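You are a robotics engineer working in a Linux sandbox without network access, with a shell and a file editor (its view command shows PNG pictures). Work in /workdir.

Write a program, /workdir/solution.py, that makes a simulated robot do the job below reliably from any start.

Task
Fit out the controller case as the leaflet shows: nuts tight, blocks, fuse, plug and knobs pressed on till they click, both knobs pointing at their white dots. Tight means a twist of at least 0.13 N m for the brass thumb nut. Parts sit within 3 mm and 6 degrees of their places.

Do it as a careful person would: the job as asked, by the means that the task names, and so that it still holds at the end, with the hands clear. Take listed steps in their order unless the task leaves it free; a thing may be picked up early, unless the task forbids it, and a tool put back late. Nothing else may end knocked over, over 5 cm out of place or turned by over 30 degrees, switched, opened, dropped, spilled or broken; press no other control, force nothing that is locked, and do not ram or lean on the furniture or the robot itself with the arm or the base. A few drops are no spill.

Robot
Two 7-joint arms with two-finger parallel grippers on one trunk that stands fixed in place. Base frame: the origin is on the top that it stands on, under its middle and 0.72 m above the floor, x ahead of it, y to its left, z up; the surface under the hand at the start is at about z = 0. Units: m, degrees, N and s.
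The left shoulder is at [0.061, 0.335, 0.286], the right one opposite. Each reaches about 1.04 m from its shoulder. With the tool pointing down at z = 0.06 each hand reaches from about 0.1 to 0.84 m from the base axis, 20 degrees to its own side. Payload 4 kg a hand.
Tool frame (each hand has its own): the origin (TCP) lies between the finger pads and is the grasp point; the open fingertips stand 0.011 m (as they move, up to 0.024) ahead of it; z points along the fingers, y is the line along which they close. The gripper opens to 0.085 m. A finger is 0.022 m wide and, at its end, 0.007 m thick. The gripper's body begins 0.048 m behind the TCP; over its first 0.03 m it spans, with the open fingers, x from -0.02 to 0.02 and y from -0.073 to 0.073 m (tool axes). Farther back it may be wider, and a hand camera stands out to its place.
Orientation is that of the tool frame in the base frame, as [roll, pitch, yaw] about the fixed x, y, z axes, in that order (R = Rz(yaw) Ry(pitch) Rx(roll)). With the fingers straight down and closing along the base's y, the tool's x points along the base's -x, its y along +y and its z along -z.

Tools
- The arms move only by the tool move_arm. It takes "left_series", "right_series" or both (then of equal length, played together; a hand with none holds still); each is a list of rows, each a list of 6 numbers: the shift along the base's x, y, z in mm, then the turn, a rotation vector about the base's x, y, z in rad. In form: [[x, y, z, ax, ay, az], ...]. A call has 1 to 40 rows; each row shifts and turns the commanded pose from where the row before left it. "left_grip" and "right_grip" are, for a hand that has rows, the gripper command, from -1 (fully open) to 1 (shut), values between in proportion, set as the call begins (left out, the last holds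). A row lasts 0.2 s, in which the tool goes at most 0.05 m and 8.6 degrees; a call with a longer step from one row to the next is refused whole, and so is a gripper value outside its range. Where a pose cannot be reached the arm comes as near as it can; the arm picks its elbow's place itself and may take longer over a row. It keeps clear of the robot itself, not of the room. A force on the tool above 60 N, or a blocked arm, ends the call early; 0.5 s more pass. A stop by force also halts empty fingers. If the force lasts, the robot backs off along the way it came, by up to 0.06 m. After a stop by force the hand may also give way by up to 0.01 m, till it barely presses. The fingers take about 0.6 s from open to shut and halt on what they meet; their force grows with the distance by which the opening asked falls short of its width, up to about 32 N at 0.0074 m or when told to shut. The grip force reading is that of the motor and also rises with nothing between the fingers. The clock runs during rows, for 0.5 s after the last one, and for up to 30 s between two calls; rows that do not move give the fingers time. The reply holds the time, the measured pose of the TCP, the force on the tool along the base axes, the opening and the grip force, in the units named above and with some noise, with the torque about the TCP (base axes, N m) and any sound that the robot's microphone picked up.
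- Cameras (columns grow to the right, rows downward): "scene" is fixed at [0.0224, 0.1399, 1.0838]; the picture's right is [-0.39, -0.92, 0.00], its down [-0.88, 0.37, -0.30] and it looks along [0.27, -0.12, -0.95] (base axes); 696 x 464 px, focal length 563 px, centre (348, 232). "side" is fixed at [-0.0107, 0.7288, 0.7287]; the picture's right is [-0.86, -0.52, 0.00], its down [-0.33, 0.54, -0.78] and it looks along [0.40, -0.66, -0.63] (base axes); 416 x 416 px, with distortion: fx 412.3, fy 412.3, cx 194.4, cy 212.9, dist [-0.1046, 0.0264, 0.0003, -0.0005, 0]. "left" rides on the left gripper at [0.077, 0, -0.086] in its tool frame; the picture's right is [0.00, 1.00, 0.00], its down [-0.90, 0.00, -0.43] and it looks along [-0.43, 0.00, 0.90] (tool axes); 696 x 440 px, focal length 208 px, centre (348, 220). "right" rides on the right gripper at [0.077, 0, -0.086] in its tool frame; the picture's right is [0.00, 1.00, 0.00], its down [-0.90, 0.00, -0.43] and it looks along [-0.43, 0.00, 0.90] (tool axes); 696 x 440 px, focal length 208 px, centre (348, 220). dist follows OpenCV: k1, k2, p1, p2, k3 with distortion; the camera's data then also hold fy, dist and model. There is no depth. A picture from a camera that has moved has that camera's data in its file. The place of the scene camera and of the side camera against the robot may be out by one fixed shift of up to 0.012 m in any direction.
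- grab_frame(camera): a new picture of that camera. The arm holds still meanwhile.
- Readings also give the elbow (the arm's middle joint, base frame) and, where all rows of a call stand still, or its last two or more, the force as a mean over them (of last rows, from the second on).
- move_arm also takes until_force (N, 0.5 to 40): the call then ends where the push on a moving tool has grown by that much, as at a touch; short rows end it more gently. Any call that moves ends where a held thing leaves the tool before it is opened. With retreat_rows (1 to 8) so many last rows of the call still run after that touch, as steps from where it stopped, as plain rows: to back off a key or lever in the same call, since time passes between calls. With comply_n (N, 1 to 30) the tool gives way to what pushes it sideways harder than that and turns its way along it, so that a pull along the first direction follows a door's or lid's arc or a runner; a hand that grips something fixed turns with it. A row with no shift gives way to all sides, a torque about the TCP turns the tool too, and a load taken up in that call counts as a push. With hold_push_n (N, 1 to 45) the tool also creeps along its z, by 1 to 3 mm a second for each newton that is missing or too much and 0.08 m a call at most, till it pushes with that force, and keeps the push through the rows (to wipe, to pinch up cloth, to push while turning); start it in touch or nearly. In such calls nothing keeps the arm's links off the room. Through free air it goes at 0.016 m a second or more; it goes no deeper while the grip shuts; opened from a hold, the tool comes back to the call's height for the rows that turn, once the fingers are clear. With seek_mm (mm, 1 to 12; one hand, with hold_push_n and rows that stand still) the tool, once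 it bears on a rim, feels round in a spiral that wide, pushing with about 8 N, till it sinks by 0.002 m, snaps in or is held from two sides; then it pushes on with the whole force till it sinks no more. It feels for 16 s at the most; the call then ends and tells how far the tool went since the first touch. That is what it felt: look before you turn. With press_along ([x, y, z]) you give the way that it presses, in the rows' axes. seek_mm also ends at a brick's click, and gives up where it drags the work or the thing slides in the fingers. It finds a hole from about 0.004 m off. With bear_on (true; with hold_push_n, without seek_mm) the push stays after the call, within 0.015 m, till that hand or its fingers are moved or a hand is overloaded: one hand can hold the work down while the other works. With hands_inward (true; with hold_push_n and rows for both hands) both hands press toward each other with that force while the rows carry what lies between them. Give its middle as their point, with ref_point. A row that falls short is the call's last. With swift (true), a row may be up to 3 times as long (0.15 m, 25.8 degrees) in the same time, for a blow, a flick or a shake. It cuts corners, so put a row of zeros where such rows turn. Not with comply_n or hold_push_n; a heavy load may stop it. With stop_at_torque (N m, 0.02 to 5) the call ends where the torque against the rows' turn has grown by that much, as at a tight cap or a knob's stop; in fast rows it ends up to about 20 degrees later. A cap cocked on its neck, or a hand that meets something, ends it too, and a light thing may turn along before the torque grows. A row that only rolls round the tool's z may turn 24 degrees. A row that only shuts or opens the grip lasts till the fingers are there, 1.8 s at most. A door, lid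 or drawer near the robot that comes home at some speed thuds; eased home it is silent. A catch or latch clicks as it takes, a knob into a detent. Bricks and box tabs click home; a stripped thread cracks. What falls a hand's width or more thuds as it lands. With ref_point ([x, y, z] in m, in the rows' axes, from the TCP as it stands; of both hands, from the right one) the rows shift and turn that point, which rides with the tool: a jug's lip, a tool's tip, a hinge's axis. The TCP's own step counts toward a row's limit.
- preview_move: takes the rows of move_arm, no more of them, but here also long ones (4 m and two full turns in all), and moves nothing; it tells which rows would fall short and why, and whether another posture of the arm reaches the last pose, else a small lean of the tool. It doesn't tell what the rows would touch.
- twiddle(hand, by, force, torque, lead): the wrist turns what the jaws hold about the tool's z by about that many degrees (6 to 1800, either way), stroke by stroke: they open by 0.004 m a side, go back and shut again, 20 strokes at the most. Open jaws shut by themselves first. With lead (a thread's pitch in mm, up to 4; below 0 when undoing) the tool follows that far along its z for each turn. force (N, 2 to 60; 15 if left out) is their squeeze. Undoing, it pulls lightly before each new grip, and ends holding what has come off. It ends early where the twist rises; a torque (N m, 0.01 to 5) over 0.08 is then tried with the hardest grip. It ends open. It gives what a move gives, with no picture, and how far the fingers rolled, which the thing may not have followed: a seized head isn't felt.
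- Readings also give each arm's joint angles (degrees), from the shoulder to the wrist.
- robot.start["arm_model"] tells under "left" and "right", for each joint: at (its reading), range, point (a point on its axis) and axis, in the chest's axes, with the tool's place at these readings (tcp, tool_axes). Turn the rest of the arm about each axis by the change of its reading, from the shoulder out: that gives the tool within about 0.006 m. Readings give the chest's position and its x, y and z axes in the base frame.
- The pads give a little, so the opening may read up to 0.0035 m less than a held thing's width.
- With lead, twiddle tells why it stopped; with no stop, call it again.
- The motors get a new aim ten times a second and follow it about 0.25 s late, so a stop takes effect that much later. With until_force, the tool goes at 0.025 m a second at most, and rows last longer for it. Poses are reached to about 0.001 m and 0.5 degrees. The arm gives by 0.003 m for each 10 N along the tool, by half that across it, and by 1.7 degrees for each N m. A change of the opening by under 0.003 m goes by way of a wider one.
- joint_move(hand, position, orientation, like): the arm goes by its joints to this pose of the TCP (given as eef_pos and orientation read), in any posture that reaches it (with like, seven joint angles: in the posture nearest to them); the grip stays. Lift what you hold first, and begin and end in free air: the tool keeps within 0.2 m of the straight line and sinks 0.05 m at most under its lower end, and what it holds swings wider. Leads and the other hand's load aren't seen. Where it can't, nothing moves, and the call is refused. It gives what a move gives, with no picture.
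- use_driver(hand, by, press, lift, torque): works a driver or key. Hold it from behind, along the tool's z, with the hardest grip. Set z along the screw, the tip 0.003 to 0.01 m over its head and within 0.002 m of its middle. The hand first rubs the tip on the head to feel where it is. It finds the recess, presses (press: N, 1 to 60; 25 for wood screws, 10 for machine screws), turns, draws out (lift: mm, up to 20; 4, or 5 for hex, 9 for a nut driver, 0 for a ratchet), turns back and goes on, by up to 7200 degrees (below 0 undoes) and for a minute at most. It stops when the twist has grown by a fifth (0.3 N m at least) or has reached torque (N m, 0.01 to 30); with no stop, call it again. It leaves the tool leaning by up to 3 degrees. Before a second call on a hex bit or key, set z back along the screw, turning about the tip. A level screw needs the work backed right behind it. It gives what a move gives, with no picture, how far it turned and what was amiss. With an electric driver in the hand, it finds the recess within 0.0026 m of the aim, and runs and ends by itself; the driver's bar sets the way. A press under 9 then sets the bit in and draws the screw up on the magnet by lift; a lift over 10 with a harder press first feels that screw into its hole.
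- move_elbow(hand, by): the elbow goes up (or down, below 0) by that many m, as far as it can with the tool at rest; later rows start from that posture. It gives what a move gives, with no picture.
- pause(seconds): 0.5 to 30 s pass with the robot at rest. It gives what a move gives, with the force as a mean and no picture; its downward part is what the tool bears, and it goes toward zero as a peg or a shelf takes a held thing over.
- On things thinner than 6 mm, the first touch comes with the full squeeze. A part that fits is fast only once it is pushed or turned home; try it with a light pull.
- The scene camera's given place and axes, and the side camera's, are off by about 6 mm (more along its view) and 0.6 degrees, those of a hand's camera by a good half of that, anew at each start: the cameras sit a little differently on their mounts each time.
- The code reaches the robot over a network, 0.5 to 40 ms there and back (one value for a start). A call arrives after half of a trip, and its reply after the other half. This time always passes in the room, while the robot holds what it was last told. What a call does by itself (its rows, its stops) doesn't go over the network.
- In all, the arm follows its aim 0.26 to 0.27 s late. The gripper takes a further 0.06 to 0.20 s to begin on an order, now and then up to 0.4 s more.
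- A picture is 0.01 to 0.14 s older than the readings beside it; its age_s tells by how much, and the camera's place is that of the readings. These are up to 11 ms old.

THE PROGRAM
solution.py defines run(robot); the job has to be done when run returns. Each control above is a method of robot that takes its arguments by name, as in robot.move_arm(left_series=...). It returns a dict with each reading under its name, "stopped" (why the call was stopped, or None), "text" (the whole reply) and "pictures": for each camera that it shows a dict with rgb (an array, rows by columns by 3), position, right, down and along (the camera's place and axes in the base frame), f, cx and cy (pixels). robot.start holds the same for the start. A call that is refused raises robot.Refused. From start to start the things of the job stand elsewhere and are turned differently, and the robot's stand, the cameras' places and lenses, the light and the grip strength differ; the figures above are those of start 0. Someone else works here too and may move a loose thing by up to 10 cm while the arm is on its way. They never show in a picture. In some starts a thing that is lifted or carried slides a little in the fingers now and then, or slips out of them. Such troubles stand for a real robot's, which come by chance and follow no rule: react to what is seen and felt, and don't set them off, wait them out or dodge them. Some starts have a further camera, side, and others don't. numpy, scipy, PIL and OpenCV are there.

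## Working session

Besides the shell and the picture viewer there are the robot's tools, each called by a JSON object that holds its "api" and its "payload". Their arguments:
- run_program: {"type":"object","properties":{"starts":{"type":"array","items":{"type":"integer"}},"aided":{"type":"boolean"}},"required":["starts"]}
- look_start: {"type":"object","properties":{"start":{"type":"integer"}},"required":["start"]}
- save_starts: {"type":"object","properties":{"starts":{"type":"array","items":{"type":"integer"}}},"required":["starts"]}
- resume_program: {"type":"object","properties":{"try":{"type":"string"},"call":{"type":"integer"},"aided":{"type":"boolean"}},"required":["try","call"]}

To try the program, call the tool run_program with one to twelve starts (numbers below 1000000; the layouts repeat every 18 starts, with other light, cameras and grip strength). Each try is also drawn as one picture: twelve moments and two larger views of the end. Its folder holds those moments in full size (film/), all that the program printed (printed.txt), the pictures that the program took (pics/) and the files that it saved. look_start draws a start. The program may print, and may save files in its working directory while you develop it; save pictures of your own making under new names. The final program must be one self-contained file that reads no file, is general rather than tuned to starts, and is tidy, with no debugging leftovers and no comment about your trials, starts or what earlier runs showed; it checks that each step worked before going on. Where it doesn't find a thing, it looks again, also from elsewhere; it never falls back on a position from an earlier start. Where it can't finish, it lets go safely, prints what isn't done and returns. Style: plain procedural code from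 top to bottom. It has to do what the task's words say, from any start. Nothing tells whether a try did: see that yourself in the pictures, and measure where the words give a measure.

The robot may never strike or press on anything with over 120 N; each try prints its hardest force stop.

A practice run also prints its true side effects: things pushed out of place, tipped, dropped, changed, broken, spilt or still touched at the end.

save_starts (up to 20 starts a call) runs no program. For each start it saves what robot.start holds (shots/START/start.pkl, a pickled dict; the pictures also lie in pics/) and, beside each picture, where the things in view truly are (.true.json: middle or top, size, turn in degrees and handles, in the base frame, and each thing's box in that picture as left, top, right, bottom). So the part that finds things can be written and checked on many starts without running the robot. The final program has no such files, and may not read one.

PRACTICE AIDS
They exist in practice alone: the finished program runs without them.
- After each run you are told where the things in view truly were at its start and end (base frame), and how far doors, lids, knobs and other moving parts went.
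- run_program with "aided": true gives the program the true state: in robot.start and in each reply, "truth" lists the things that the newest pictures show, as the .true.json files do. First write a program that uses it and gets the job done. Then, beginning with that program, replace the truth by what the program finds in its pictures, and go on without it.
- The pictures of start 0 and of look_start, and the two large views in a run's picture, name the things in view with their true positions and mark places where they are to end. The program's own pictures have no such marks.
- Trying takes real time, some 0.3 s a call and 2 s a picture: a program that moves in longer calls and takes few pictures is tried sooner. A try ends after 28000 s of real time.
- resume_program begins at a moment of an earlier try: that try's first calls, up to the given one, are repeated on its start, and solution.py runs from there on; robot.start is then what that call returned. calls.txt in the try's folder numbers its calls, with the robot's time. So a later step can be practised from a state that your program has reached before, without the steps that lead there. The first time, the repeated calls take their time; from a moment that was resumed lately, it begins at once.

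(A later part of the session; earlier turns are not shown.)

```bash
cd /workdir; wc -l src/*; cat src/a_base.py src/b_arm.py
```

```text
  105 src/a_base.py
  257 src/b_arm.py
   65 src/c_look.py
  127 src/c_see.py
  202 src/d_shape.py
  163 src/d_think.py
  349 src/e_job.py
 1268 total
"""Fit out the controller case: board, nuts, terminal blocks, fuse, knobs and plug.

Lengths are in mm, angles in degrees, and poses are 4 x 4 matrices in the base frame.
"""
import itertools
from types import SimpleNamespace

import cv2
import numpy as np
from scipy.optimize import least_squares, minimize
from scipy.spatial.transform import Rotation

inv = np.linalg.inv
norm = np.linalg.norm

# The case: origin on the bench under its middle, x away from the cable glands.
RIM = 78.0
CASE_HOLES = np.array([[x, y, RIM] for x in (-128.2, 128.2) for y in (-79.1, 79.1)])
SWITCH = np.array([-117.5, 57.0, 57.0])
FITTINGS = [((-164, -66, 0), (-140, -40, 54)), ((-171, -40, 0), (-140, 35, 61)),
            ((-168, 44, 0), (-140, 72, 58)), ((-134, 48, 0), (-108, 84, 60))]
FITTINGS += [((x - 10, y - 11, 0), (x + 10, y + 11, 4)) for x in (-105, 105) for y in (-101, 101)]
BOARD_SEAT = (10.0, 0.0, 34.0)

# The board: origin in the middle of its upper face, x away from the green headers.
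RINGS = np.array([[-40.0, y, 0] for y in (-45, 0, 45)])
DOTS = np.array([[57.5, -50, 0], [7.5, -50, 0]])
SINK = (12.0, 0.0, 15.2)

# Loose parts: origin in the middle; wire openings, pointer and lead face -x.
SIZE = {"nut": (18, 18, 15), "block4": (15, 38, 21), "block3": (15, 29, 21),
        "fuse": (13, 16, 22), "knob": (15, 15, 19), "plug": (13, 21, 18),
        "board": (34, 24, 36.6)}
ROUND = ("nut", "knob")
STEEPEST = {"nut": 2, "block4": 32, "block3": 32, "fuse": 32, "knob": 32, "plug": 47, "board": 32}

# The leaflet's steps after the board: part and the place of its middle on the board.
STEPS = [("nut", (-40, 0, 7.5)), ("nut", (-40, -45, 7.5)), ("nut", (-40, 45, 7.5)),
         ("block4", (-81, -52, 10.5)), ("block3", (-81, 0, 10.5)), ("block4", (-81, 52, 10.5)),
         ("fuse", (72, 0, 11)), ("knob", (72, -50, 16)), ("knob", (22, -50, 16)),
         ("plug", (66, 48, 9))]

SIDE = {"left": 1, "right": -1}
HOVER = 140.0

S = SimpleNamespace()


class Trouble(Exception):
    """An attempt went wrong; the step may be tried again."""


# ---------------------------------------------------------------- geometry

def shift(x=0.0, y=0.0, z=0.0):
    T = np.eye(4)
    T[:3, 3] = x, y, z
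    return T


def turn(axis, angle):
    c, s = np.cos(np.radians(angle)), np.sin(np.radians(angle))
    i, j = {"x": (1, 2), "y": (2, 0), "z": (0, 1)}[axis]
    T = np.eye(4)
    T[i, i], T[i, j], T[j, i], T[j, j] = c, -s, s, c
    return T


def flat(x, y, yaw, z=0.0):
    return shift(x, y, z) @ turn("z", yaw)


def nudge(v):
    """The pose, or poses, of a shift v[:3] and a rotation vector v[3:]."""
    T = np.tile(np.eye(4), v.shape[:-1] + (1, 1))
    T[..., :3, 3], T[..., :3, :3] = v[..., :3], Rotation.from_rotvec(v[..., 3:], degrees=True).as_matrix()
    return T


def apply(T, points):
    return np.asarray(points, float) @ T[:3, :3].T + T[:3, 3]


def heading(v):
    return np.degrees(np.arctan2(v[1], v[0]))


def wrap(angle):
    return (angle + 180) % 360 - 180


def at_height(T, z):
    return shift(z=z - T[2, 3]) @ T


def circle(radius, count, z=0.0):
    a = np.linspace(0, 2 * np.pi, count, endpoint=False)
    return np.c_[radius * np.cos(a), radius * np.sin(a), np.full(count, z)]


def grid(*axes):
    return np.stack(np.meshgrid(*axes, indexing="ij"), -1).reshape(-1, len(axes)).astype(float)


DOWN = turn("y", 180)


# ---------------------------------------------------------------- arm model

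UPPER, FORE, WRIST = 420.8, 314.3, 309.5
LOW = np.array([-170, -120, -170, 8, -170, 12, -168])
HIGH = np.array([170, 120, 170, 143.5, 170, 114, 168])


def shoulder(hand):
    return np.array([60.0, 330.0 * SIDE[hand], 286.0])


def solve(hand, T):
    """Joint angles for a tool pose with the elbow up, or None."""
    s = SIDE[hand]
    w = T[:3, 3] - WRIST * T[:3, 2] - shoulder(hand)
    d = norm(w)
    if not abs(UPPER - FORE) < d < UPPER + FORE:
        return None
    q4 = np.degrees(np.arccos((d * d - UPPER ** 2 - FORE ** 2) / (2 * UPPER * FORE)))
    q2 = np.degrees(np.arccos(w[2] / d) - np.arccos((UPPER ** 2 + d * d - FORE ** 2) / (2 * UPPER * d)))
    W = turn("y", -q2 - q4) @ turn("z", -heading(w)) @ T @ turn("z", 180)
    q5 = heading(W[:2, 2])
    W = turn("z", -q5) @ W
    q6 = heading((W[2, 2], W[0, 2]))
    q = np.array([-s * heading(w), q2, 0, q4, s * q5, q6, s * heading((W[1, 1], W[1, 0]))])
    return q if (q >= LOW).all() and (q <= HIGH).all() else None


def links(hand, q):
    """Elbow, wrist and tool pose at these joint angles."""
    s = SIDE[hand]
    E = shift(*shoulder(hand)) @ turn("z", -s * q[0]) @ turn("y", q[1]) @ shift(z=UPPER)
    W = E @ turn("z", s * q[2]) @ turn("y", q[3]) @ shift(z=FORE)
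    T = W @ turn("z", s * q[4]) @ turn("y", q[5]) @ turn("z", s * q[6] + 180) @ shift(z=WRIST)
    return E[:3, 3], W[:3, 3], T


def gripper(gap):
    """Balls (x, y, z, radius) in the tool frame that outline the hand at this opening."""
    g = gap / 2
    rows = [(24, g + 7, 11), (17, g + 7, 11), (16, g + 14, 11), (6, g + 14, 11), (-4, g + 14, 11),
            (-14, g + 14, 11), (-21, g + 30, 19), (-36, g * 0.7 + 42, 19), (-52, g * 0.4 + 55, 19),
            (-70, 66, 19)]
    balls = [(a * half, b * y, z, 0) for z, outer, half in rows for y in (g, outer)
             for a in (-1, 0, 1) for b in (-1, 1)]
    balls += [(0, 0, -85, 40), (77, 0, -92, 26), (-36, 0, -100, 26), (52, 22, -150, 38), (52, -22, -150, 38)]
    balls += [(0, 0, -z, 46) for z in (125, 165, 205, 245, 285)]
    return np.array(balls, float)


def box(T, low, high, upright_cylinder=False):
    low, high = np.array(low, float), np.array(high, float)
    return inv(T @ shift(*(low + high) / 2)), (high - low) / 2, upright_cylinder


def thing_boxes(thing):
    half = np.array(SIZE[thing.kind]) / 2
    found = [box(thing.T, -half, half, thing.kind in ROUND)]
    if thing.kind == "board":
        B = thing.T @ inv(shift(*SINK))
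        found += [box(B, (-102, -78, -30), (102, 78, 1)), box(B, (-1, 30, 0), (23, 69, 33))]
    return found


def outline(kind):
    """Balls in a part's own frame that outline it."""
    if kind == "board":
        points = grid(np.linspace(-101, 101, 9), np.linspace(-77, 77, 7), [-3]) - SINK
    elif kind in ROUND:
        points = np.vstack([circle(SIZE[kind][0] / 2, 8, z * SIZE[kind][2] / 2) for z in (-1, 1)])
    else:
        points = grid((-0.5, 0.5), np.linspace(-0.5, 0.5, 5), (-0.5, 0.5)) * SIZE[kind]
    return np.c_[points, np.zeros(len(points))]


def fixtures(more=()):
    """Boxes for the robot's stand, the case, the leaflet, the walls and what is fitted."""
    eye = np.eye(4)
    found = [box(eye, (-100, -26, 0), (62, 26, 102)), box(eye, (-47, -47, 0), (47, 47, 45), True),
             box(shift(-5, 0, 100) @ turn("y", -14), (-22, -22, 0), (22, 22, 900), True)]
    for name in SIDE:
        found.append(box(shift(*shoulder(name)), (-48, -48, -286), (48, 48, -90), True))
        found.append(box(shift(*shoulder(name)), (-68, -68, -90), (68, 68, 60), True))
    if S.case is not None:
        for s in (-1, 1):
            found.append(box(S.case @ shift(y=87 * s), (-134, -3, 0), (134, 3, RIM)))
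            found.append(box(S.case @ shift(x=136.5 * s), (-3, -85, 0), (3, 85, RIM)))
            fence = max(680 + 120 * s, max(s * apply(inv(S.case), shoulder(name))[1] for name in SIDE) + 220)
            found.append(box(S.case @ shift(y=s * (fence + 300)), (-2000, -300, 0), (2000, 300, 2000)))
        found.append(box(S.case, (450, -2000, 0), (900, 2000, 2000)))
        found += [box(S.case, low, high) for low, high in FITTINGS]
        leaflet, half = (S.case @ shift(150), 320) if S.leaflet is None else (S.leaflet, 212)
        found.append(box(leaflet @ turn("y", 27), (0, -half, -20), (150, half, 300)))
    found += [piece for thing in S.fitted for piece in thing_boxes(thing)]
    return [np.array(column) for column in zip(*found, *more)]


def obstacles(hand, but=None):
    """Boxes for all that this hand has to keep off when its turn comes, leaving out one thing."""
    found = [piece for thing in S.things if thing is not but for piece in thing_boxes(thing)]
    other = "left" if hand == "right" else "right"
    elbow, wrist, tool = links(other, S.rest[other] if other == S.working else joints(other))
    for a, b, r in ((shoulder(other), elbow, 65), (elbow, wrist, 60), (wrist, tool[:3, 3], 95)):
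        along = flat(*a[:2], heading(b - a), a[2]) @ turn("y", heading(((b - a)[2], norm((b - a)[:2]))))
        found.append(box(along, (-r, -r, -50), (r, r, norm(b - a) + 30), True))
    return fixtures(found)


def distance(balls, boxes):
    """The least distance between any of the balls and any of the boxes."""
    frames, half, cylinder = boxes
    p = np.abs(balls[:, :3] @ frames[:, :3, :3].transpose(0, 2, 1) + frames[:, None, :3, 3])
    p[cylinder, :, 0] = np.hypot(p[cylinder, :, 0], p[cylinder, :, 1])
    p[cylinder, :, 1] = 0
    p -= half[:, None]
    return (norm(np.maximum(p, 0), axis=2) + np.minimum(p.max(2), 0) - balls[:, 3]).min()


def carried(T, balls):
    return np.c_[apply(T, balls[:, :3]), balls[:, 3]]


def clearance(hand, q, balls, boxes):
    """The room left round the hand and forearm; thick parts count with a margin."""
    elbow, wrist, tool = links(hand, q)
    forearm = np.c_[np.linspace(elbow, wrist, 6), np.full(6, 52)]
    balls = np.vstack([carried(tool, balls), forearm])
    balls[balls[:, 3] > 0, 3] += 6
    return min(distance(balls, boxes), (balls[:, 2] - balls[:, 3]).min() + 10)


# ---------------------------------------------------------------- moving

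def act(name, **arguments):
    try:
        S.reply = getattr(S.robot, name)(**arguments)
    except S.robot.Refused as refusal:
        raise Trouble(f"{name} was refused: {refusal}")
    S.clicked = S.clicked or any(line.startswith("heard") and ("snap" in line or "click" in line)
                                 for line in S.reply["text"].splitlines())
    thing = S.held
    if thing is not None and opening(S.working) < thing.gap - 6:
        S.aim[S.working] = where(S.working)
        thing.T, S.held = at_height(where(S.working) @ thing.grasp, 10), None
        raise Trouble(f"the {thing.kind} slipped out of the fingers")
    return S.reply["stopped"]


def where(hand):
    T = shift(*np.array(S.reply[hand + "_eef_pos"]) * 1000)
    T[:3, :3] = Rotation.from_euler("xyz", S.reply[hand + "_orientation"], degrees=True).as_matrix()
    return T


def joints(hand):
    return np.array(S.reply[hand + "_joint angles"])


def opening(hand):
    return S.reply[hand + "_finger_gap"] * 1000


def rows(hand, series, **options):
    """Play rows, and keep track of the commanded pose."""
    stopped = act("move_arm", **{hand + "_series": np.array(series, float).tolist()}, **options)
    if stopped or options.get("hold_push_n"):
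        S.aim[hand] = where(hand)
    else:
        for row in series:
            S.aim[hand][:3, 3] += row[:3]
            S.aim[hand][:3, :3] = Rotation.from_rotvec(row[3:]).as_matrix() @ S.aim[hand][:3, :3]
    return stopped


def slide(hand, by, step=20.0, **options):
    count = min(40, max(1, int(np.ceil(norm(by) / step))))
    return rows(hand, [np.r_[np.array(by) / count, 0, 0, 0]] * count, **options)


def grip(hand, gap):
    rows(hand, [np.zeros(6)], **{hand + "_grip": float(np.clip(1 - gap / 42.5, -1, 1))})


def swing(hand, q):
    """Go by the joints to this posture."""
    T = links(hand, q)[2]
    stopped = act("joint_move", hand=hand, position=(T[:3, 3] / 1000).tolist(), like=q.tolist(),
                  orientation=Rotation.from_matrix(T[:3, :3]).as_euler("xyz", degrees=True).tolist())
    S.aim[hand] = where(hand) if stopped else T
    if stopped:
        raise Trouble(f"the {hand} arm was stopped: {stopped}")


def step_to(hand, T):
    q = solve(hand, T)
    if q is None:
        raise Trouble(f"a pose is beyond the {hand} arm")
    swing(hand, q)


def route(hand, start, goal, balls, boxes):
    """Postures that lead clear of everything from start to goal, or None."""
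    up = np.array([0, -1, 0, 0, 0, 0.5, 0])
    need = min(15, clearance(hand, start, balls, boxes) - 2, clearance(hand, goal, balls, boxes) - 2)
    middle = (start + goal) / 2
    ahead = [np.array([np.clip(q[0], -45, 45), 10, 0, 95, 0, 75, q[6]]) for q in (start, middle, goal)]
    for via in ([], [middle + 8 * up], [middle + 20 * up], [start + 15 * up, goal + 15 * up], ahead[1:2], ahead[::2],
                [start + 30 * up, goal + 30 * up], [start + 15 * up, ahead[1], goal + 15 * up]):
        stops = [start] + via + [goal]
        if all(clearance(hand, q, balls, boxes) >= need for a, b in zip(stops, stops[1:])
               for q in np.linspace(a, b, 3 + int(np.abs(b - a).max() / 5))):
            return stops[1:]
    return None


def travel(hand, T, load=None):
    """Go through free air to T; load is the thing in the hand."""
    balls = gripper(opening(hand))
    if load is not None:
        balls = np.vstack([balls, carried(load.grasp, outline(load.kind))])
    goal = solve(hand, T)
    stops = None if goal is None else route(hand, joints(hand), goal, balls, obstacles(hand, load))
    if stops is None:
        raise Trouble(f"no free way for the {hand} arm")
    for q in stops:
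        swing(hand, q)


def rise(hand):
    height = where(hand)[2, 3]
    if height < HOVER - 26:
        slide(hand, (0, 0, HOVER - height))


def rest_posture(hand):
    """The arm folded up beside its base, as far outward as there is room."""
    boxes = obstacles(hand)
    postures = [np.array([-outward, 5, 0, 112, 0, 63, 0]) for outward in (60, 45, 30, 15, 0)]
    return next((q for q in postures if clearance(hand, q, gripper(85), boxes) > 10), joints(hand))


def park(hand):
    rise(hand)
    q = np.r_[S.rest[hand][:6], np.clip(joints(hand)[6], -160, 160)]
    if clearance(hand, q, gripper(85), obstacles(hand)) < 5:
        q = S.rest[hand]
    if np.abs(q - joints(hand)).max() > 3:
        travel(hand, links(hand, q)[2])


def take_turn(hand):
    """Let this arm work, with the other one out of its way."""
    if S.working != hand:
        park("left" if hand == "right" else "right")
        S.working = hand
```

```bash
cd /workdir; cat src/c_look.py src/c_see.py
```

```text
# ---------------------------------------------------------------- taking pictures

LENS = np.array([77.0, 0.0, -86.0])


def take_picture(hand):
    """A view from this hand's camera, once the arm has settled."""
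    act("pause", seconds=0.5)
    return view_of(S.robot.grab_frame(camera=hand)["pictures"][hand], hand)


def in_sight(eye, target, boxes):
    ray = np.linspace(target + (0, 0, 12), eye, 50)[3:]
    return distance(np.c_[ray, np.zeros(len(ray))], boxes) > 0


def vantage(hand, eyes, target, yaws):
    """The cost and pose of the handiest way to see the target with the camera at one of the eyes."""
    boxes, balls, now = obstacles(hand), gripper(85), joints(hand)
    options = []
    for eye in eyes:
        if target[2] < 50 and not in_sight(eye, target, boxes):
            continue
        for yaw, lean in itertools.product(yaws, (0, 20, 40, -20)):
            T = turn("z", yaw) @ turn("y", -lean) @ DOWN
            T[:3, 3] = eye - T[:3, :3] @ LENS
            x, y, z = T[:3, :3].T @ (target - eye)
            if T[2, 3] > HOVER - 25 and -0.45 < x / z < 0.15 and abs(y) < 0.8 * z:
                q = solve(hand, T)
                if q is not None and abs(q[4]) < 70:
                    options.append((np.abs(q - now).max() + abs(lean) + norm(target - eye) / 2, q, T))
    for cost, q, T in sorted(options, key=lambda option: option[0]):
        if clearance(hand, q, balls, boxes) > 15 and route(hand, now, q, balls, boxes):
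            return cost + 70 * (hand != S.working), T
    return np.inf, None


def look(target, eyes, hands, yaws=range(0, 360, 30)):
    """A view of the target from one of the eyes, or None if no hand gets there."""
    (_, T), hand = min(((vantage(hand, eyes, target, yaws), hand) for hand in hands), key=lambda pair: pair[0][0])
    if T is None:
        return None
    take_turn(hand)
    rise(hand)
    travel(hand, T)
    return take_picture(hand)


def look_around(target, heights, count):
    """Up to count views of the target from well different directions."""
    start = np.random.uniform(0, 45)
    eyes = np.vstack([apply(flat(*target[:2], start), circle(radius * height, 8, height))
                      for radius in (0.3, 0.55, 0.85) for height in heights])
    views = []
    while len(views) < count:
        view = look(target, eyes, [views[0].hand] if views else S.hands)
        view = view or look(target, eyes, S.hands)
        if view is None:
            break
        views.append(view)
        rays, taken = eyes - target, camera(view)[:3, 3] - target
        eyes = eyes[rays @ taken < np.cos(np.radians(25)) * norm(rays, axis=1) * norm(taken)]
    return views


# ---------------------------------------------------------------- pictures

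def view_of(picture, hand=None):
    """A picture with its camera; the pixels that the fingers cover are marked as not free."""
    u, _, v = np.linalg.svd(np.array([picture["right"], picture["down"], picture["along"]]).T)
    given = shift(*np.array(picture["position"]) * 1000)
    given[:3, :3] = u @ v
    rgb = picture["rgb"].astype(np.float32)
    view = SimpleNamespace(rgb=rgb, given=given, hand=hand, f=picture["f"], free=np.ones(rgb.shape[:2], np.float32),
                           centre=np.float32([picture["cx"], picture["cy"]]) - 0.5, hues={}, maps={})
    if hand:
        balls = gripper(opening(hand))
        for side in (-1, 1):
            finger = balls[(balls[:, 3] == 0) & (balls[:, 1] * side >= 0), :3]
            for piece in (finger[finger[:, 2] > -25], finger[finger[:, 2] < -10]):
                hull = cv2.convexHull(project(view, apply(where(hand), piece)).astype(np.int32))
                cv2.fillConvexPoly(view.free, hull, 0)
        view.free[360:] = 0
        view.free = cv2.erode(view.free, np.ones((7, 7)))
    return view


def camera(view):
    return view.given @ S.mount[view.hand]


def project(view, points):
    T = camera(view)
    p = (points - T[:3, 3]) @ T[:3, :3]
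    return p[..., :2] / np.maximum(p[..., 2:], 1e-3) * view.f + view.centre


def ground(view, pixels, z):
    """Where the rays through these pixels meet the level plane at height z."""
    T = camera(view)
    rays = (np.asarray(pixels) - view.centre) / view.f @ T[:3, :2].T + T[:3, 2]
    return T[:3, 3] + rays * (z - T[2, 3]) / np.minimum(rays[..., 2:], -1e-3)


def sample(image, pixels):
    """The image's values at a 2-D array of pixel positions; zero outside."""
    pixels = np.clip(pixels, -9, 9999).astype(np.float32)
    return cv2.remap(image, pixels[..., 0], pixels[..., 1], cv2.INTER_LINEAR)


def plane(T, half_x, half_y, step):
    """A raster of points in the x-y plane of a frame, x along its columns."""
    x, y = np.meshgrid(np.arange(-half_x, half_x + step / 2, step), np.arange(-half_y, half_y + step / 2, step))
    return apply(T, np.stack([x, y, 0 * x], -1))


def sweep(feature, points, step, pattern, half, yaws):
    """The best score and flat pose of a pattern(x, y) on a feature map over a raster of points."""
    best = (-np.inf, None)
    for yaw in yaws:
        local = plane(turn("z", -yaw), half, half, step)
        template = pattern(local[..., 0], local[..., 1]).astype(np.float32)
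        _, score, _, (i, j) = cv2.minMaxLoc(cv2.matchTemplate(feature, template, cv2.TM_CCORR))
        if score > best[0]:
            x, y, z = points[j + len(local) // 2, i + len(local) // 2]
            best = (score, flat(x, y, yaw, z))
    return best



# ---------------------------------------------------------------- the case

def rim_pattern(x, y):
    d = np.abs(np.maximum(np.abs(x) - 136.5, np.abs(y) - 87))
    line, beside = d < 3.5, (d > 7) & (d < 16)
    return line / line.sum() - beside / beside.sum()


def guess_case(views):
    """The pose of the likeliest rim, a bright line in the blue channel, with the dark glands at its -x end; or None."""
    points, guesses = plane(shift(450, 0, RIM), 600, 900, 3), []
    for view in views:
        pixels = project(view, points)
        blue = np.log(sample(view.rgb[..., 2], pixels) + 20)
        ridge = np.clip(cv2.morphologyEx(blue, cv2.MORPH_TOPHAT, np.ones((5, 5))), 0, 0.25)
        ridge *= cv2.erode(sample(view.free, pixels), np.ones((5, 5)))
        guesses.append(sweep(ridge, points, 3, rim_pattern, 183, np.arange(-90, 90, 2)))
    score, T = max(guesses, key=lambda guess: guess[0])
    dark = np.vstack([grid((-165, -155), range(-60, 30, 8), [45]), grid((-125, -118), (58, 66), [50])])
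    ends, lighter = apply(at_height(T, 0), [dark, dark * (-1, -1, 1)]), 0
    for view in views:
        light = np.log(sample(view.rgb, project(view, ends)) + 20).mean(2)
        lighter += ((light[1] - light[0]) * sample(view.free, project(view, ends)).min(0)).sum()
    S.debug = score, (0, lighter / len(dark))
    return None if score < 0.05 else at_height(T, 0) @ turn("z", 180 * (lighter < 0))


def hole_in(view, T, reach):
    """The pixel of a lid screw hole near the origin of T, or None."""
    step, size = 0.4, 5.2
    pixels = project(view, plane(T, size + reach, size + reach, step))
    n = len(pixels) // 2
    if sample(view.free, pixels)[n - 6:n + 7, n - 6:n + 7].min() < 1:
        return None
    template = blur((norm(plane(np.eye(4), size, size, step), axis=2) >= 2.6).astype(np.float32), 1.5)
    match = cv2.matchTemplate(sample(view.rgb.sum(2), pixels), template, cv2.TM_CCOEFF_NORMED)
    _, score, _, (i, j) = cv2.minMaxLoc(match)
    if score < 0.65 or min(i, j) == 0 or max(i, j) == len(match) - 1:
        return None
    fine = [(c - a) / (2 * (2 * b - a - c) + 1e-9) for a, b, c in (match[j, i - 1:i + 2], match[j - 1:j + 2, i])]
    return project(view, apply(T, np.r_[(np.array([i, j]) + fine) * step - reach, 0]))


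def calibrate(views, case):
    """Fit the cameras' true seats on the hands, and the case's pose, to the four lid screw holes."""
    x = np.r_[case[:2, 3], heading(case[:2, 0]), np.zeros(12)]

    def residuals(x):
        S.mount["left"], S.mount["right"] = nudge(x[3:].reshape(2, 6))
        return np.concatenate([project(view, apply(flat(*x[:3]), hole)) - pixel for view, hole, pixel in seen]
                              + [x[3:] / np.tile(np.repeat((27, 2.7), 3), 2)])

    S.mount.update(left=np.eye(4), right=np.eye(4))
    for reach, scale in ((16, 3), (6, 0.5), (2, 0.2)):
        seen = [(view, hole, hole_in(view, flat(*x[:3]) @ shift(*hole), reach)) for view in views for hole in CASE_HOLES]
        seen = [sighting for sighting in seen if sighting[2] is not None]
        if any(sum(view.hand == hand for view, _, _ in seen) < 8 for hand in S.hands):
            return None
        x = least_squares(residuals, x, loss="soft_l1", f_scale=scale).x
    return flat(*x[:3]) if np.median(np.abs(residuals(x))) < 0.4 else None
```

```bash
cd /workdir; cat src/d_shape.py src/d_think.py
```

```text
# ---------------------------------------------------------------- shapes

def edges(corners, left, right, sharp=1, tone=0, step=2.5):
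    """Samples along a line of corners: place, run, normals of the faces on either side, and looks.

    A line that isn't sharp shows only on the outline; tone is 1 where its left is the brighter side.
    """
    samples = []
    for a, b in zip(corners, corners[1:]):
        a, run, count = np.array(a), np.subtract(b, a), int(np.ceil(norm(np.subtract(b, a)) / step))
        outward = np.cross(run / norm(run), left) if right is None else right
        samples += [np.r_[a + run * (i + 0.5) / count, run / count, left, outward, sharp, tone, 1]
                    for i in range(count)]
    return np.array(samples)


def ring(corners):
    return np.vstack([corners, corners[:1]])


def oblong(x, y):
    return np.array([[x, -y, 0], [x, y, 0], [-x, y, 0], [-x, -y, 0]]) / 2


def prism(corners, low, high, ribs=1.0, step=2.5):
    """The edges of an upright prism; ribs tells how much those between its sides show."""
    sides = np.cross(np.diff(ring(corners), axis=0), (0, 0, 1))
    sides /= norm(sides, axis=1, keepdims=True)
    return np.vstack([edges(ring(corners + (0, 0, high)), (0, 0, 1), None, step=step),
                      edges(ring(corners + (0, 0, low))[::-1], (0, 0, -1), None, step=step)]
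                     + [edges([p + (0, 0, low), p + (0, 0, high)], sides[i - 1], sides[i], ribs, 0, step)
                        for i, p in enumerate(corners)])


def mark(corners, T, tone, step=2.5, weight=1.0):
    """The border of a brighter (tone 1) or darker (tone -1) patch in the x-y plane of T."""
    return edges(apply(T, ring(corners)), T[:3, 2], T[:3, 2], weight, tone, step)


def band(corners, z, tone):
    """The line round a prism above which it is brighter."""
    normals = np.cross(np.diff(ring(corners), axis=0), (0, 0, 1))
    return np.vstack([edges(ring(corners)[i:i + 2] + (0, 0, z), n / norm(n), n / norm(n), 1, tone)
                      for i, n in enumerate(normals)])


def underside(z):
    return shift(z=z) @ turn("x", 180)


def block_shape(ways):
    length = 9.2 * ways + 1
    pieces = [prism(oblong(15, length), -10.5, 10.5), mark(oblong(8.4, length - 5), underside(-10.5), -1)]
    for y in 9.2 * (np.arange(ways) - (ways - 1) / 2):
        pieces.append(mark(circle(2.7, 8), shift(0, y, 10.5), 1))
        pieces += [mark(oblong(5, 5), shift(7.5 * s, y, 4) @ turn("y", 90 * s), -1) for s in (-1, 1)]
    return pieces


def nut_shape():
    collar = prism(circle(5.9, 12), -7.5, -3.5, 0)
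    collar[:, 14] = 0.35
    return [prism(circle(8.8, 20), -3.2, 7.5, 0.4, 3), collar[collar[:, 2] < -4],
            mark(circle(2.6, 8), shift(z=7.5), -1, weight=2.5), mark(circle(2.6, 8), underside(-7.5), -1, weight=2.5)]


def knob_shape():
    rim = ring(circle(5.3, 16, 9.5) * (-1, -1, 1))[1:-1]
    return [prism(circle(7.1, 16), -9.5, 9.5, 0, 3), band(circle(7.1, 16), 8, 1),
            edges(rim, (0, 0, 1), (0, 0, 1), 1, -1), mark(circle(3, 8), underside(-9.5), -1),
            edges([(-5.5, -0.9, 9.5), (0, -0.9, 9.5), (0, 0.9, 9.5), (-5.5, 0.9, 9.5)], (0, 0, 1), (0, 0, 1), 1, 1, 1)]


def board_shape():
    pieces = [edges(ring(oblong(203, 155)), (0, 0, 1), (0, 0, -1), step=8)]
    pieces += [mark(circle(7, 12), shift(*p), 1, 4) for p in RINGS]
    pieces += [mark(circle(2.85, 8), shift(*p), 1) for p in DOTS]
    pieces += [mark(oblong(7, 22.6 if y == 0 else 32), shift(-81, y, 7.7), 1, 4) for y in (-52, 0, 52)]
    pieces += [mark(circle(8, 12), shift(x, y, 33), 1, 4) for x, y in ((14, 39), (8, 60))]
    return [piece - np.r_[SINK, np.zeros(12)] for piece in pieces]


SHAPE = {kind: np.vstack(pieces).astype(np.float32) for kind, pieces in {
    "block4": block_shape(4), "block3": block_shape(3), "nut": nut_shape(), "knob": knob_shape(),
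    "fuse": [prism(oblong(13, 16), -11, 11), band(oblong(13, 16), 8, 1), mark(oblong(1.8, 9), shift(z=11), -1),
             mark(oblong(7, 10), underside(-11), -1)],
    "plug": [prism(oblong(13, 21), -9, 9), mark(oblong(7, 15), underside(-9), -1)],
    "board": board_shape(),
    "leaflet": [edges(apply(turn("y", -63) @ shift(148.5), ring(oblong(297, 420))), turn("y", -63)[:3, 2],
                      -turn("y", -63)[:3, 2], step=12)]}.items()}


# ---------------------------------------------------------------- colours and edges in a picture

# Hues against the bench's wood, as log(red / green) and log(yellow / blue).
HUES = {"wood": (0, 0), "green": (-0.33, -0.14), "pink": (0.33, -0.12), "brass": (0.06, 0.3),
        "grey": (-0.06, -0.18), "blue": (-0.2, -0.36), "orange": (0.26, 0.18)}
PAINT = {"block4": ["green"], "block3": ["green"], "fuse": ["pink", "white", "black"], "nut": ["brass"],
         "knob": ["black", "white"], "plug": ["white", "black"], "board": ["blue"], "leaflet": ["white"]}


def blur(image, sigma):
    return cv2.GaussianBlur(image, (0, 0), sigma)


def slopes(image):
    return [cv2.Sobel(image, cv2.CV_32F, *axis, scale=1 / 8) for axis in ((1, 0), (0, 1))]


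def tones(rgb):
    r, g, b = np.moveaxis(np.log(rgb + 15), -1, 0)
    return np.stack([(r + g + b) / 3, r - g, (r + g) / 2 - b], -1)


def learn_wood(views):
    """The colour of the bench beside the case, as this camera shows it."""
    points = apply(S.case, grid(np.arange(-150, 100, 10), np.r_[-260:-140:10, 150:260:10], [0]))[None]
    seen = [tones(sample(view.rgb, project(view, points)))[sample(view.free, project(view, points)) > 0.99]
            for view in views]
    S.wood[views[0].hand] = np.median(np.vstack(seen), axis=0)


def hue(view, name):
    """How much each pixel looks like this colour, from 0 to 1."""
    if not view.hues:
        colour = tones(blur(view.rgb, 0.8)) - S.wood[view.hand]
        nearness = np.stack([-((colour[..., 1:] - np.float32(h)) ** 2).sum(2) / 0.012 for h in HUES.values()])
        nearness = np.exp(nearness - nearness.max(0))
        view.hues = dict(zip(HUES, nearness / nearness.sum(0)))
        wood = np.average(colour[..., 0], weights=view.hues["wood"] * view.free + 1e-6)
        view.hues["white"] = view.hues["grey"] * np.clip(1.6 + 3.5 * (colour[..., 0] - wood), 0, 1)
        view.hues["black"] = view.hues["grey"] - view.hues["white"]
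    return view.hues[name]


def edge_maps(view, kind, sigma):
    """Per pixel: the run of edges (as a doubled angle), the slope of brightness, and that of the kind's paint."""
    key = (*sorted(PAINT[kind]), sigma)
    if key not in view.maps:
        x, y = slopes(blur(tones(view.rgb), 0.7) * np.float32([1, 1.2, 1.2]))
        energy = blur((x * x + y * y).sum(2), 2) + 0.02 ** 2
        run = np.dstack([(x * x - y * y).sum(2), 2 * (x * y).sum(2)]) / energy[..., None]
        run /= np.sqrt(norm(run, axis=2, keepdims=True) + 0.3)
        paint = slopes(blur(sum(hue(view, name) for name in PAINT[kind]), 0.7))
        maps = np.dstack([run, x[..., 0] / np.sqrt(energy), y[..., 0] / np.sqrt(energy), 2 * paint[0], 2 * paint[1]])
        view.maps[key] = np.dstack([blur(maps * view.free[..., None], sigma) * np.sqrt(1 + sigma), view.free])
    return view.maps[key]


def evidence(kind, poses, views, sigma):
    """For each pose, in mm a view: how much of the shape's edges the views bear out, is in view, and faces them."""
    shape, sums = SHAPE[kind], 0
    for view in views:
        T = (inv(camera(view)) @ poses).astype(np.float32)
        place, run = (T[:, :3, :3] @ shape[:, i:i + 3].T for i in (0, 3))
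        place += T[:, :3, 3:]
        toward = -(T[:, :3, 3:] * T[:, :3, :3]).sum(1)
        toward /= norm(toward, axis=1, keepdims=True)
        left, right = toward @ shape[:, 6:9].T, toward @ shape[:, 9:12].T
        u, v = (place[:, i] / np.maximum(place[:, 2], 1) for i in (0, 1))
        du, dv = run[:, 0] - u * run[:, 2], run[:, 1] - v * run[:, 2]
        size = np.hypot(du, dv) + 1e-6
        du, dv = du / size, dv / size
        maps = np.moveaxis(sample(edge_maps(view, kind, sigma), np.stack([u, v], -1) * view.f + view.centre), -1, 0)
        rim = (left > 0).astype(np.float32) - (right > 0)
        weight = np.abs(rim) + shape[:, 12] * np.clip(3 * np.minimum(left, right), 0, 1)
        weight *= np.minimum(size, 1.3 * norm(shape[:, 3:6], axis=1)) * (toward[:, 2:] <= shape[:, 14])
        plain = maps[0] * (dv * dv - du * du) - 2 * maps[1] * du * dv
        signed = shape[:, 13] * (maps[2] * dv - maps[3] * du) + rim * (maps[4] * dv - maps[5] * du)
        answer = plain * (1 - 0.7 * np.abs(shape[:, 13])) + signed
        sums = sums + np.array([weight * maps[6] * answer, weight * maps[6], weight]).sum(2)
    return sums / len(views)


def merit(kind, poses, views, sigma):
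    borne_out, in_view, _ = evidence(kind, poses, views, sigma)
    return borne_out - 0.5 * in_view


def rated(kind, T, views):
    """A thing at this pose; its quality is about 1.3 where it truly is, and under 0.6 elsewhere."""
    borne_out, in_view, facing = evidence(kind, T[None], views, 0.5)[:, 0]
    return SimpleNamespace(kind=kind, T=T, merit=borne_out - 0.5 * in_view,
                           quality=borne_out / max(in_view, 0.55 * facing, 1))


def best_of(things):
    return max(things, key=lambda thing: thing.merit)


def polish(kind, T, views, spread, frame=np.eye(4), sigmas=(2, 1, 0.5)):
    """The thing at the pose near T that fits best; spread tells how far to try along and about the frame's axes."""
    spread, count = np.array(spread, float), 20 * np.count_nonzero(spread)
    for sigma in np.repeat(sigmas, 3):
        steps = np.r_[np.zeros((1, 6)), np.random.normal(size=(count, 6)) * spread]
        pivot = shift(*T[:3, 3]) @ shift(*-frame[:3, 3]) @ frame
        scores = merit(kind, pivot @ nudge(steps) @ inv(pivot) @ T, views, sigma)
        T = pivot @ nudge(steps[np.argsort(scores)[-4:]].mean(0)) @ inv(pivot) @ T
        spread *= 0.72
    return rated(kind, T, views)


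# ---------------------------------------------------------------- recognising things

def in_case(points, margin=0):
    return (np.abs(apply(inv(S.case), points)[..., :2]) < np.add((136.5, 87), margin)).all(-1)


def floor_at(points):
    """The height of what lies under these points: the bench, the case's floor, or the board in it."""
    on_board = (np.abs(apply(inv(S.case), points)[..., :2] - BOARD_SEAT[:2]) < (102, 85)).all(-1) & bool(S.fitted)
    return np.where(on_board, BOARD_SEAT[2], 21 * in_case(points))


def shows(view, points):
    """Whether neither the fingers nor the case's walls hide these points."""
    eye, clear = camera(view)[:3, 3], sample(view.free, project(view, points)) > 0.99
    for z in (RIM, 55, 32):
        share = np.clip((z - points[..., 2:]) / (eye[2] - points[..., 2:]), 0, 1)
        clear &= in_case(points + share * (eye - points)) == in_case(points)
    return clear


def painted(views, points, colours, least=1):
    """For each colour, the share of the views that show it at each point, counted out of so many at least."""
    seen = [(view, shows(view, points), project(view, points)) for view in views]
    count = np.maximum(sum(clear for _, clear, _ in seen), least).astype(np.float32)
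    return [sum(clear * sample(hue(view, name), pixels) for view, clear, pixels in seen) / count for name in colours]


def blobs(views, centre, reach, colours):
    """For each colour, the places round the centre with a small patch of it, the plainest first."""
    points = plane(shift(*centre[:2]), reach, reach, 3)
    points[..., 2] = floor_at(points) + 9
    free = np.ones(points.shape[:2], bool)
    for frame, half, _ in zip(*fixtures()):
        free &= (np.abs(apply(frame, points)) > half + (3, 3, 6)).any(-1)
    found = []
    for share in painted(views, points, colours):
        strength = (blur(share * free, 1.7) - 1.2 * blur(share * free, 7)) * free
        peaks = (strength == cv2.dilate(strength, np.ones((5, 5)))) & (strength > 0.07)
        found.append(points[peaks][np.argsort(-strength[peaks])])
    return found


def postures(kind):
    """The ways in which a part can rest, each as a list of poses on a floor at zero."""
    if kind in ROUND:
        ways = [(np.eye(4), 360 if kind == "knob" else 1), (turn("x", 180), 1), (turn("y", 90), 360)]
        ways += [(turn("y", 50), 360)] if kind == "nut" else []
    else:
        ways = [(np.eye(4), 180), (turn("x", 180), 180), (turn("y", 90), 360), (turn("x", 90), 360)]
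    if kind == "plug":
        ways += [(turn(axis, 45), 360) for axis in "xy"]
    return [np.array([flat(0, 0, yaw, height_of(kind, R) / 2) @ R for yaw in range(start, min(start + 180, span), 12)])
            for R, span in ways for start in range(0, span, 180)]


def right_way_round(part, views):
    """The part turned end for end where that fits better; a plug counts only with a lead leaving it."""
    options = [rated(part.kind, part.T @ turn(axis, angle), views) for axis, angle in zip("xxyz", (0, 180, 180, 180))]
    for option in options if part.kind == "plug" else ():
        lead = painted(views, apply(option.T, grid((-8, -10, -12, -14), [0], [4])[None]), ["orange"])[0].mean()
        option.merit += 100 * lead
        option.quality *= min(1, 0.5 + 5 * lead)
    return best_of(options)


def fit_part(kind, p, views):
    """The best-fitting part of this kind near a point: at rest on the floor, or else leaning."""
    steps, floor = np.linspace(-1, 1, 4) * (5 if "block" in kind else 3), floor_at(p)
    offsets = np.array([shift(*p[:2] + d, floor) for d in grid(steps, steps)])
    starts = []
    for poses in postures(kind):
        poses = (offsets[:, None] @ poses).reshape(-1, 4, 4)
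        scores = merit(kind, poses, views, 1.5)
        starts.append((scores.max(), poses[scores.argmax()]))
    fits = [polish(kind, T, views, (1.5, 1.5, 0, 0, 0, 6)) for _, T in sorted(starts, key=lambda start: -start[0])[:4]]
    best = best_of(fits)
    if 0.4 < best.quality < 1.35 or kind == "plug":
        leaning = [polish(kind, shift(z=2) @ fit.T, views, (3, 3, 4, 12, 12, 8)) for fit in fits]
        best = best_of([best] + [fit for fit in leaning if fit.merit > 1.15 * best.merit + 8
                                 and fit.T[2, 3] - height_of(kind, fit.T) / 2 > floor - 3])
    return right_way_round(best, views)


def recognise(views, centre, wanted):
    """The loose parts near a point: all kinds close by, and those of the wanted kind's colour farther out too."""
    found, colours = [], ("green", "pink", "brass", "black", "white")
    for colour, places in zip(colours, blobs(views, centre, 135, colours)):
        kinds = [kind for kind in SIZE if PAINT[kind][0] == colour]
        for p in places[(wanted in kinds) | (norm((places - centre)[:, :2], axis=1) < 75) & ~in_case(places)][:10]:
            if not any(other.quality > 1.2 and (np.abs(apply(inv(other.T), p)) < np.divide(SIZE[other.kind], 2)).all()
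                       for other in found):
                found += [fit_part(kind, p, views) for kind in kinds]
    parts = []
    for part in sorted(found, key=lambda part: -part.merit):
        if part.quality > 0.62 and all(apart(part, other) > 13 for other in parts + S.fitted[1:]):
            parts.append(part)
    return parts


def apart(thing, other):
    return norm((thing.T - other.T)[:2, 3])


def board_pattern(x, y):
    d = np.maximum(np.abs(x) - 101.5, np.abs(y) - 77.5)
    inside, round_it = (d < 0) & (d > -25), (d > 0) & (d < 20)
    return inside / inside.sum() - round_it / round_it.sum()


def fit_board(views, centre, reach):
    """The best-fitting board round a point: flat on the bench, or else at any height and lean."""
    fits = []
    for z, spread in ((3, (5, 5, 0, 0, 0, 2)), (34, (8, 8, 8, 8, 8, 3)), (70, (8, 8, 12, 10, 10, 3))):
        points = plane(shift(*centre[:2], z), reach, reach, 4)
        T = sweep(painted(views, points, ["blue"])[0], points, 4, board_pattern, 156, range(0, 180, 4))[1]
        fits += [polish("board", T @ turn("z", flip) @ shift(*SINK), views, spread, sigmas=(4, 2, 1, 0.5))
                 for flip in (0, 180)]
        if best_of(fits).quality > 1.2:
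            break
    return best_of(fits)


def fit_leaflet(views):
    """The pose of the middle of the leaflet's lower edge, or None."""
    places = grid(range(130, 230, 6), range(-150, 151, 6), (-6, -3, 0, 3, 6))
    poses = np.array([S.case @ flat(*place) for place in places])
    leaflet = polish("leaflet", poses[merit("leaflet", poses, views, 2).argmax()], views, (3, 3, 0, 0, 0, 1.5))
    S.debug = leaflet.merit
    return leaflet.T if leaflet.merit > 60 else None


def trace_lead(views, centre):
    """Bring the points of the plug's lead near this place up to date."""
    cells = grid(*[np.arange(-70, 71, 2)] * 2, np.arange(2, 96, 2)).reshape(71, -1, 3) + np.r_[centre[:2], 0]
    found = cells[painted(views, cells, ["orange"], 2)[0] > 0.75]
    found = np.unique(np.round(found / 3) * 3, axis=0)
    S.lead = np.vstack([S.lead[(np.abs(S.lead - centre)[:, :2] > 50).any(1)],
                        found[norm(found - apply(S.case, SWITCH), axis=1) < 290]])


def bare(p, radius):
    """Whether the last survey showed nothing but the bench round this point."""
    points = plane(shift(*p[:2]), radius, radius, 5)
    wood = painted(S.views, points, ["wood"])[0]
    return blur(wood, 1)[norm(points - p, axis=2) < radius].min() > 0.6


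def pointing(T, view):
    """A standing knob's pose with -x along its pointer, and how well its face matches."""
    local = plane(np.eye(4), 8, 8, 0.4)
    r, grey = norm(local, axis=2), view.rgb.sum(2)
    face = blur(((r > 5.3) & (r < 7.1) | (np.abs(local[..., 1]) < 0.9) & (local[..., 0] < 0)).astype(np.float32), 1.3)

    def mismatch(x):
        seen = sample(grey, project(view, apply(T @ flat(x[0], x[1], 10 * x[2], 9.5), local)))
        return -np.nan_to_num(np.corrcoef(seen[r < 6.4], face[r < 6.4])[0, 1])

    x = min(grid([0], [0], range(36)), key=mismatch)
    best = minimize(mismatch, x, method="Nelder-Mead", options={"initial_simplex": x + 0.4 * np.eye(4, 3), "xatol": 0.01})
    return T @ flat(*best.x[:2], 10 * best.x[2]), -best.fun
```

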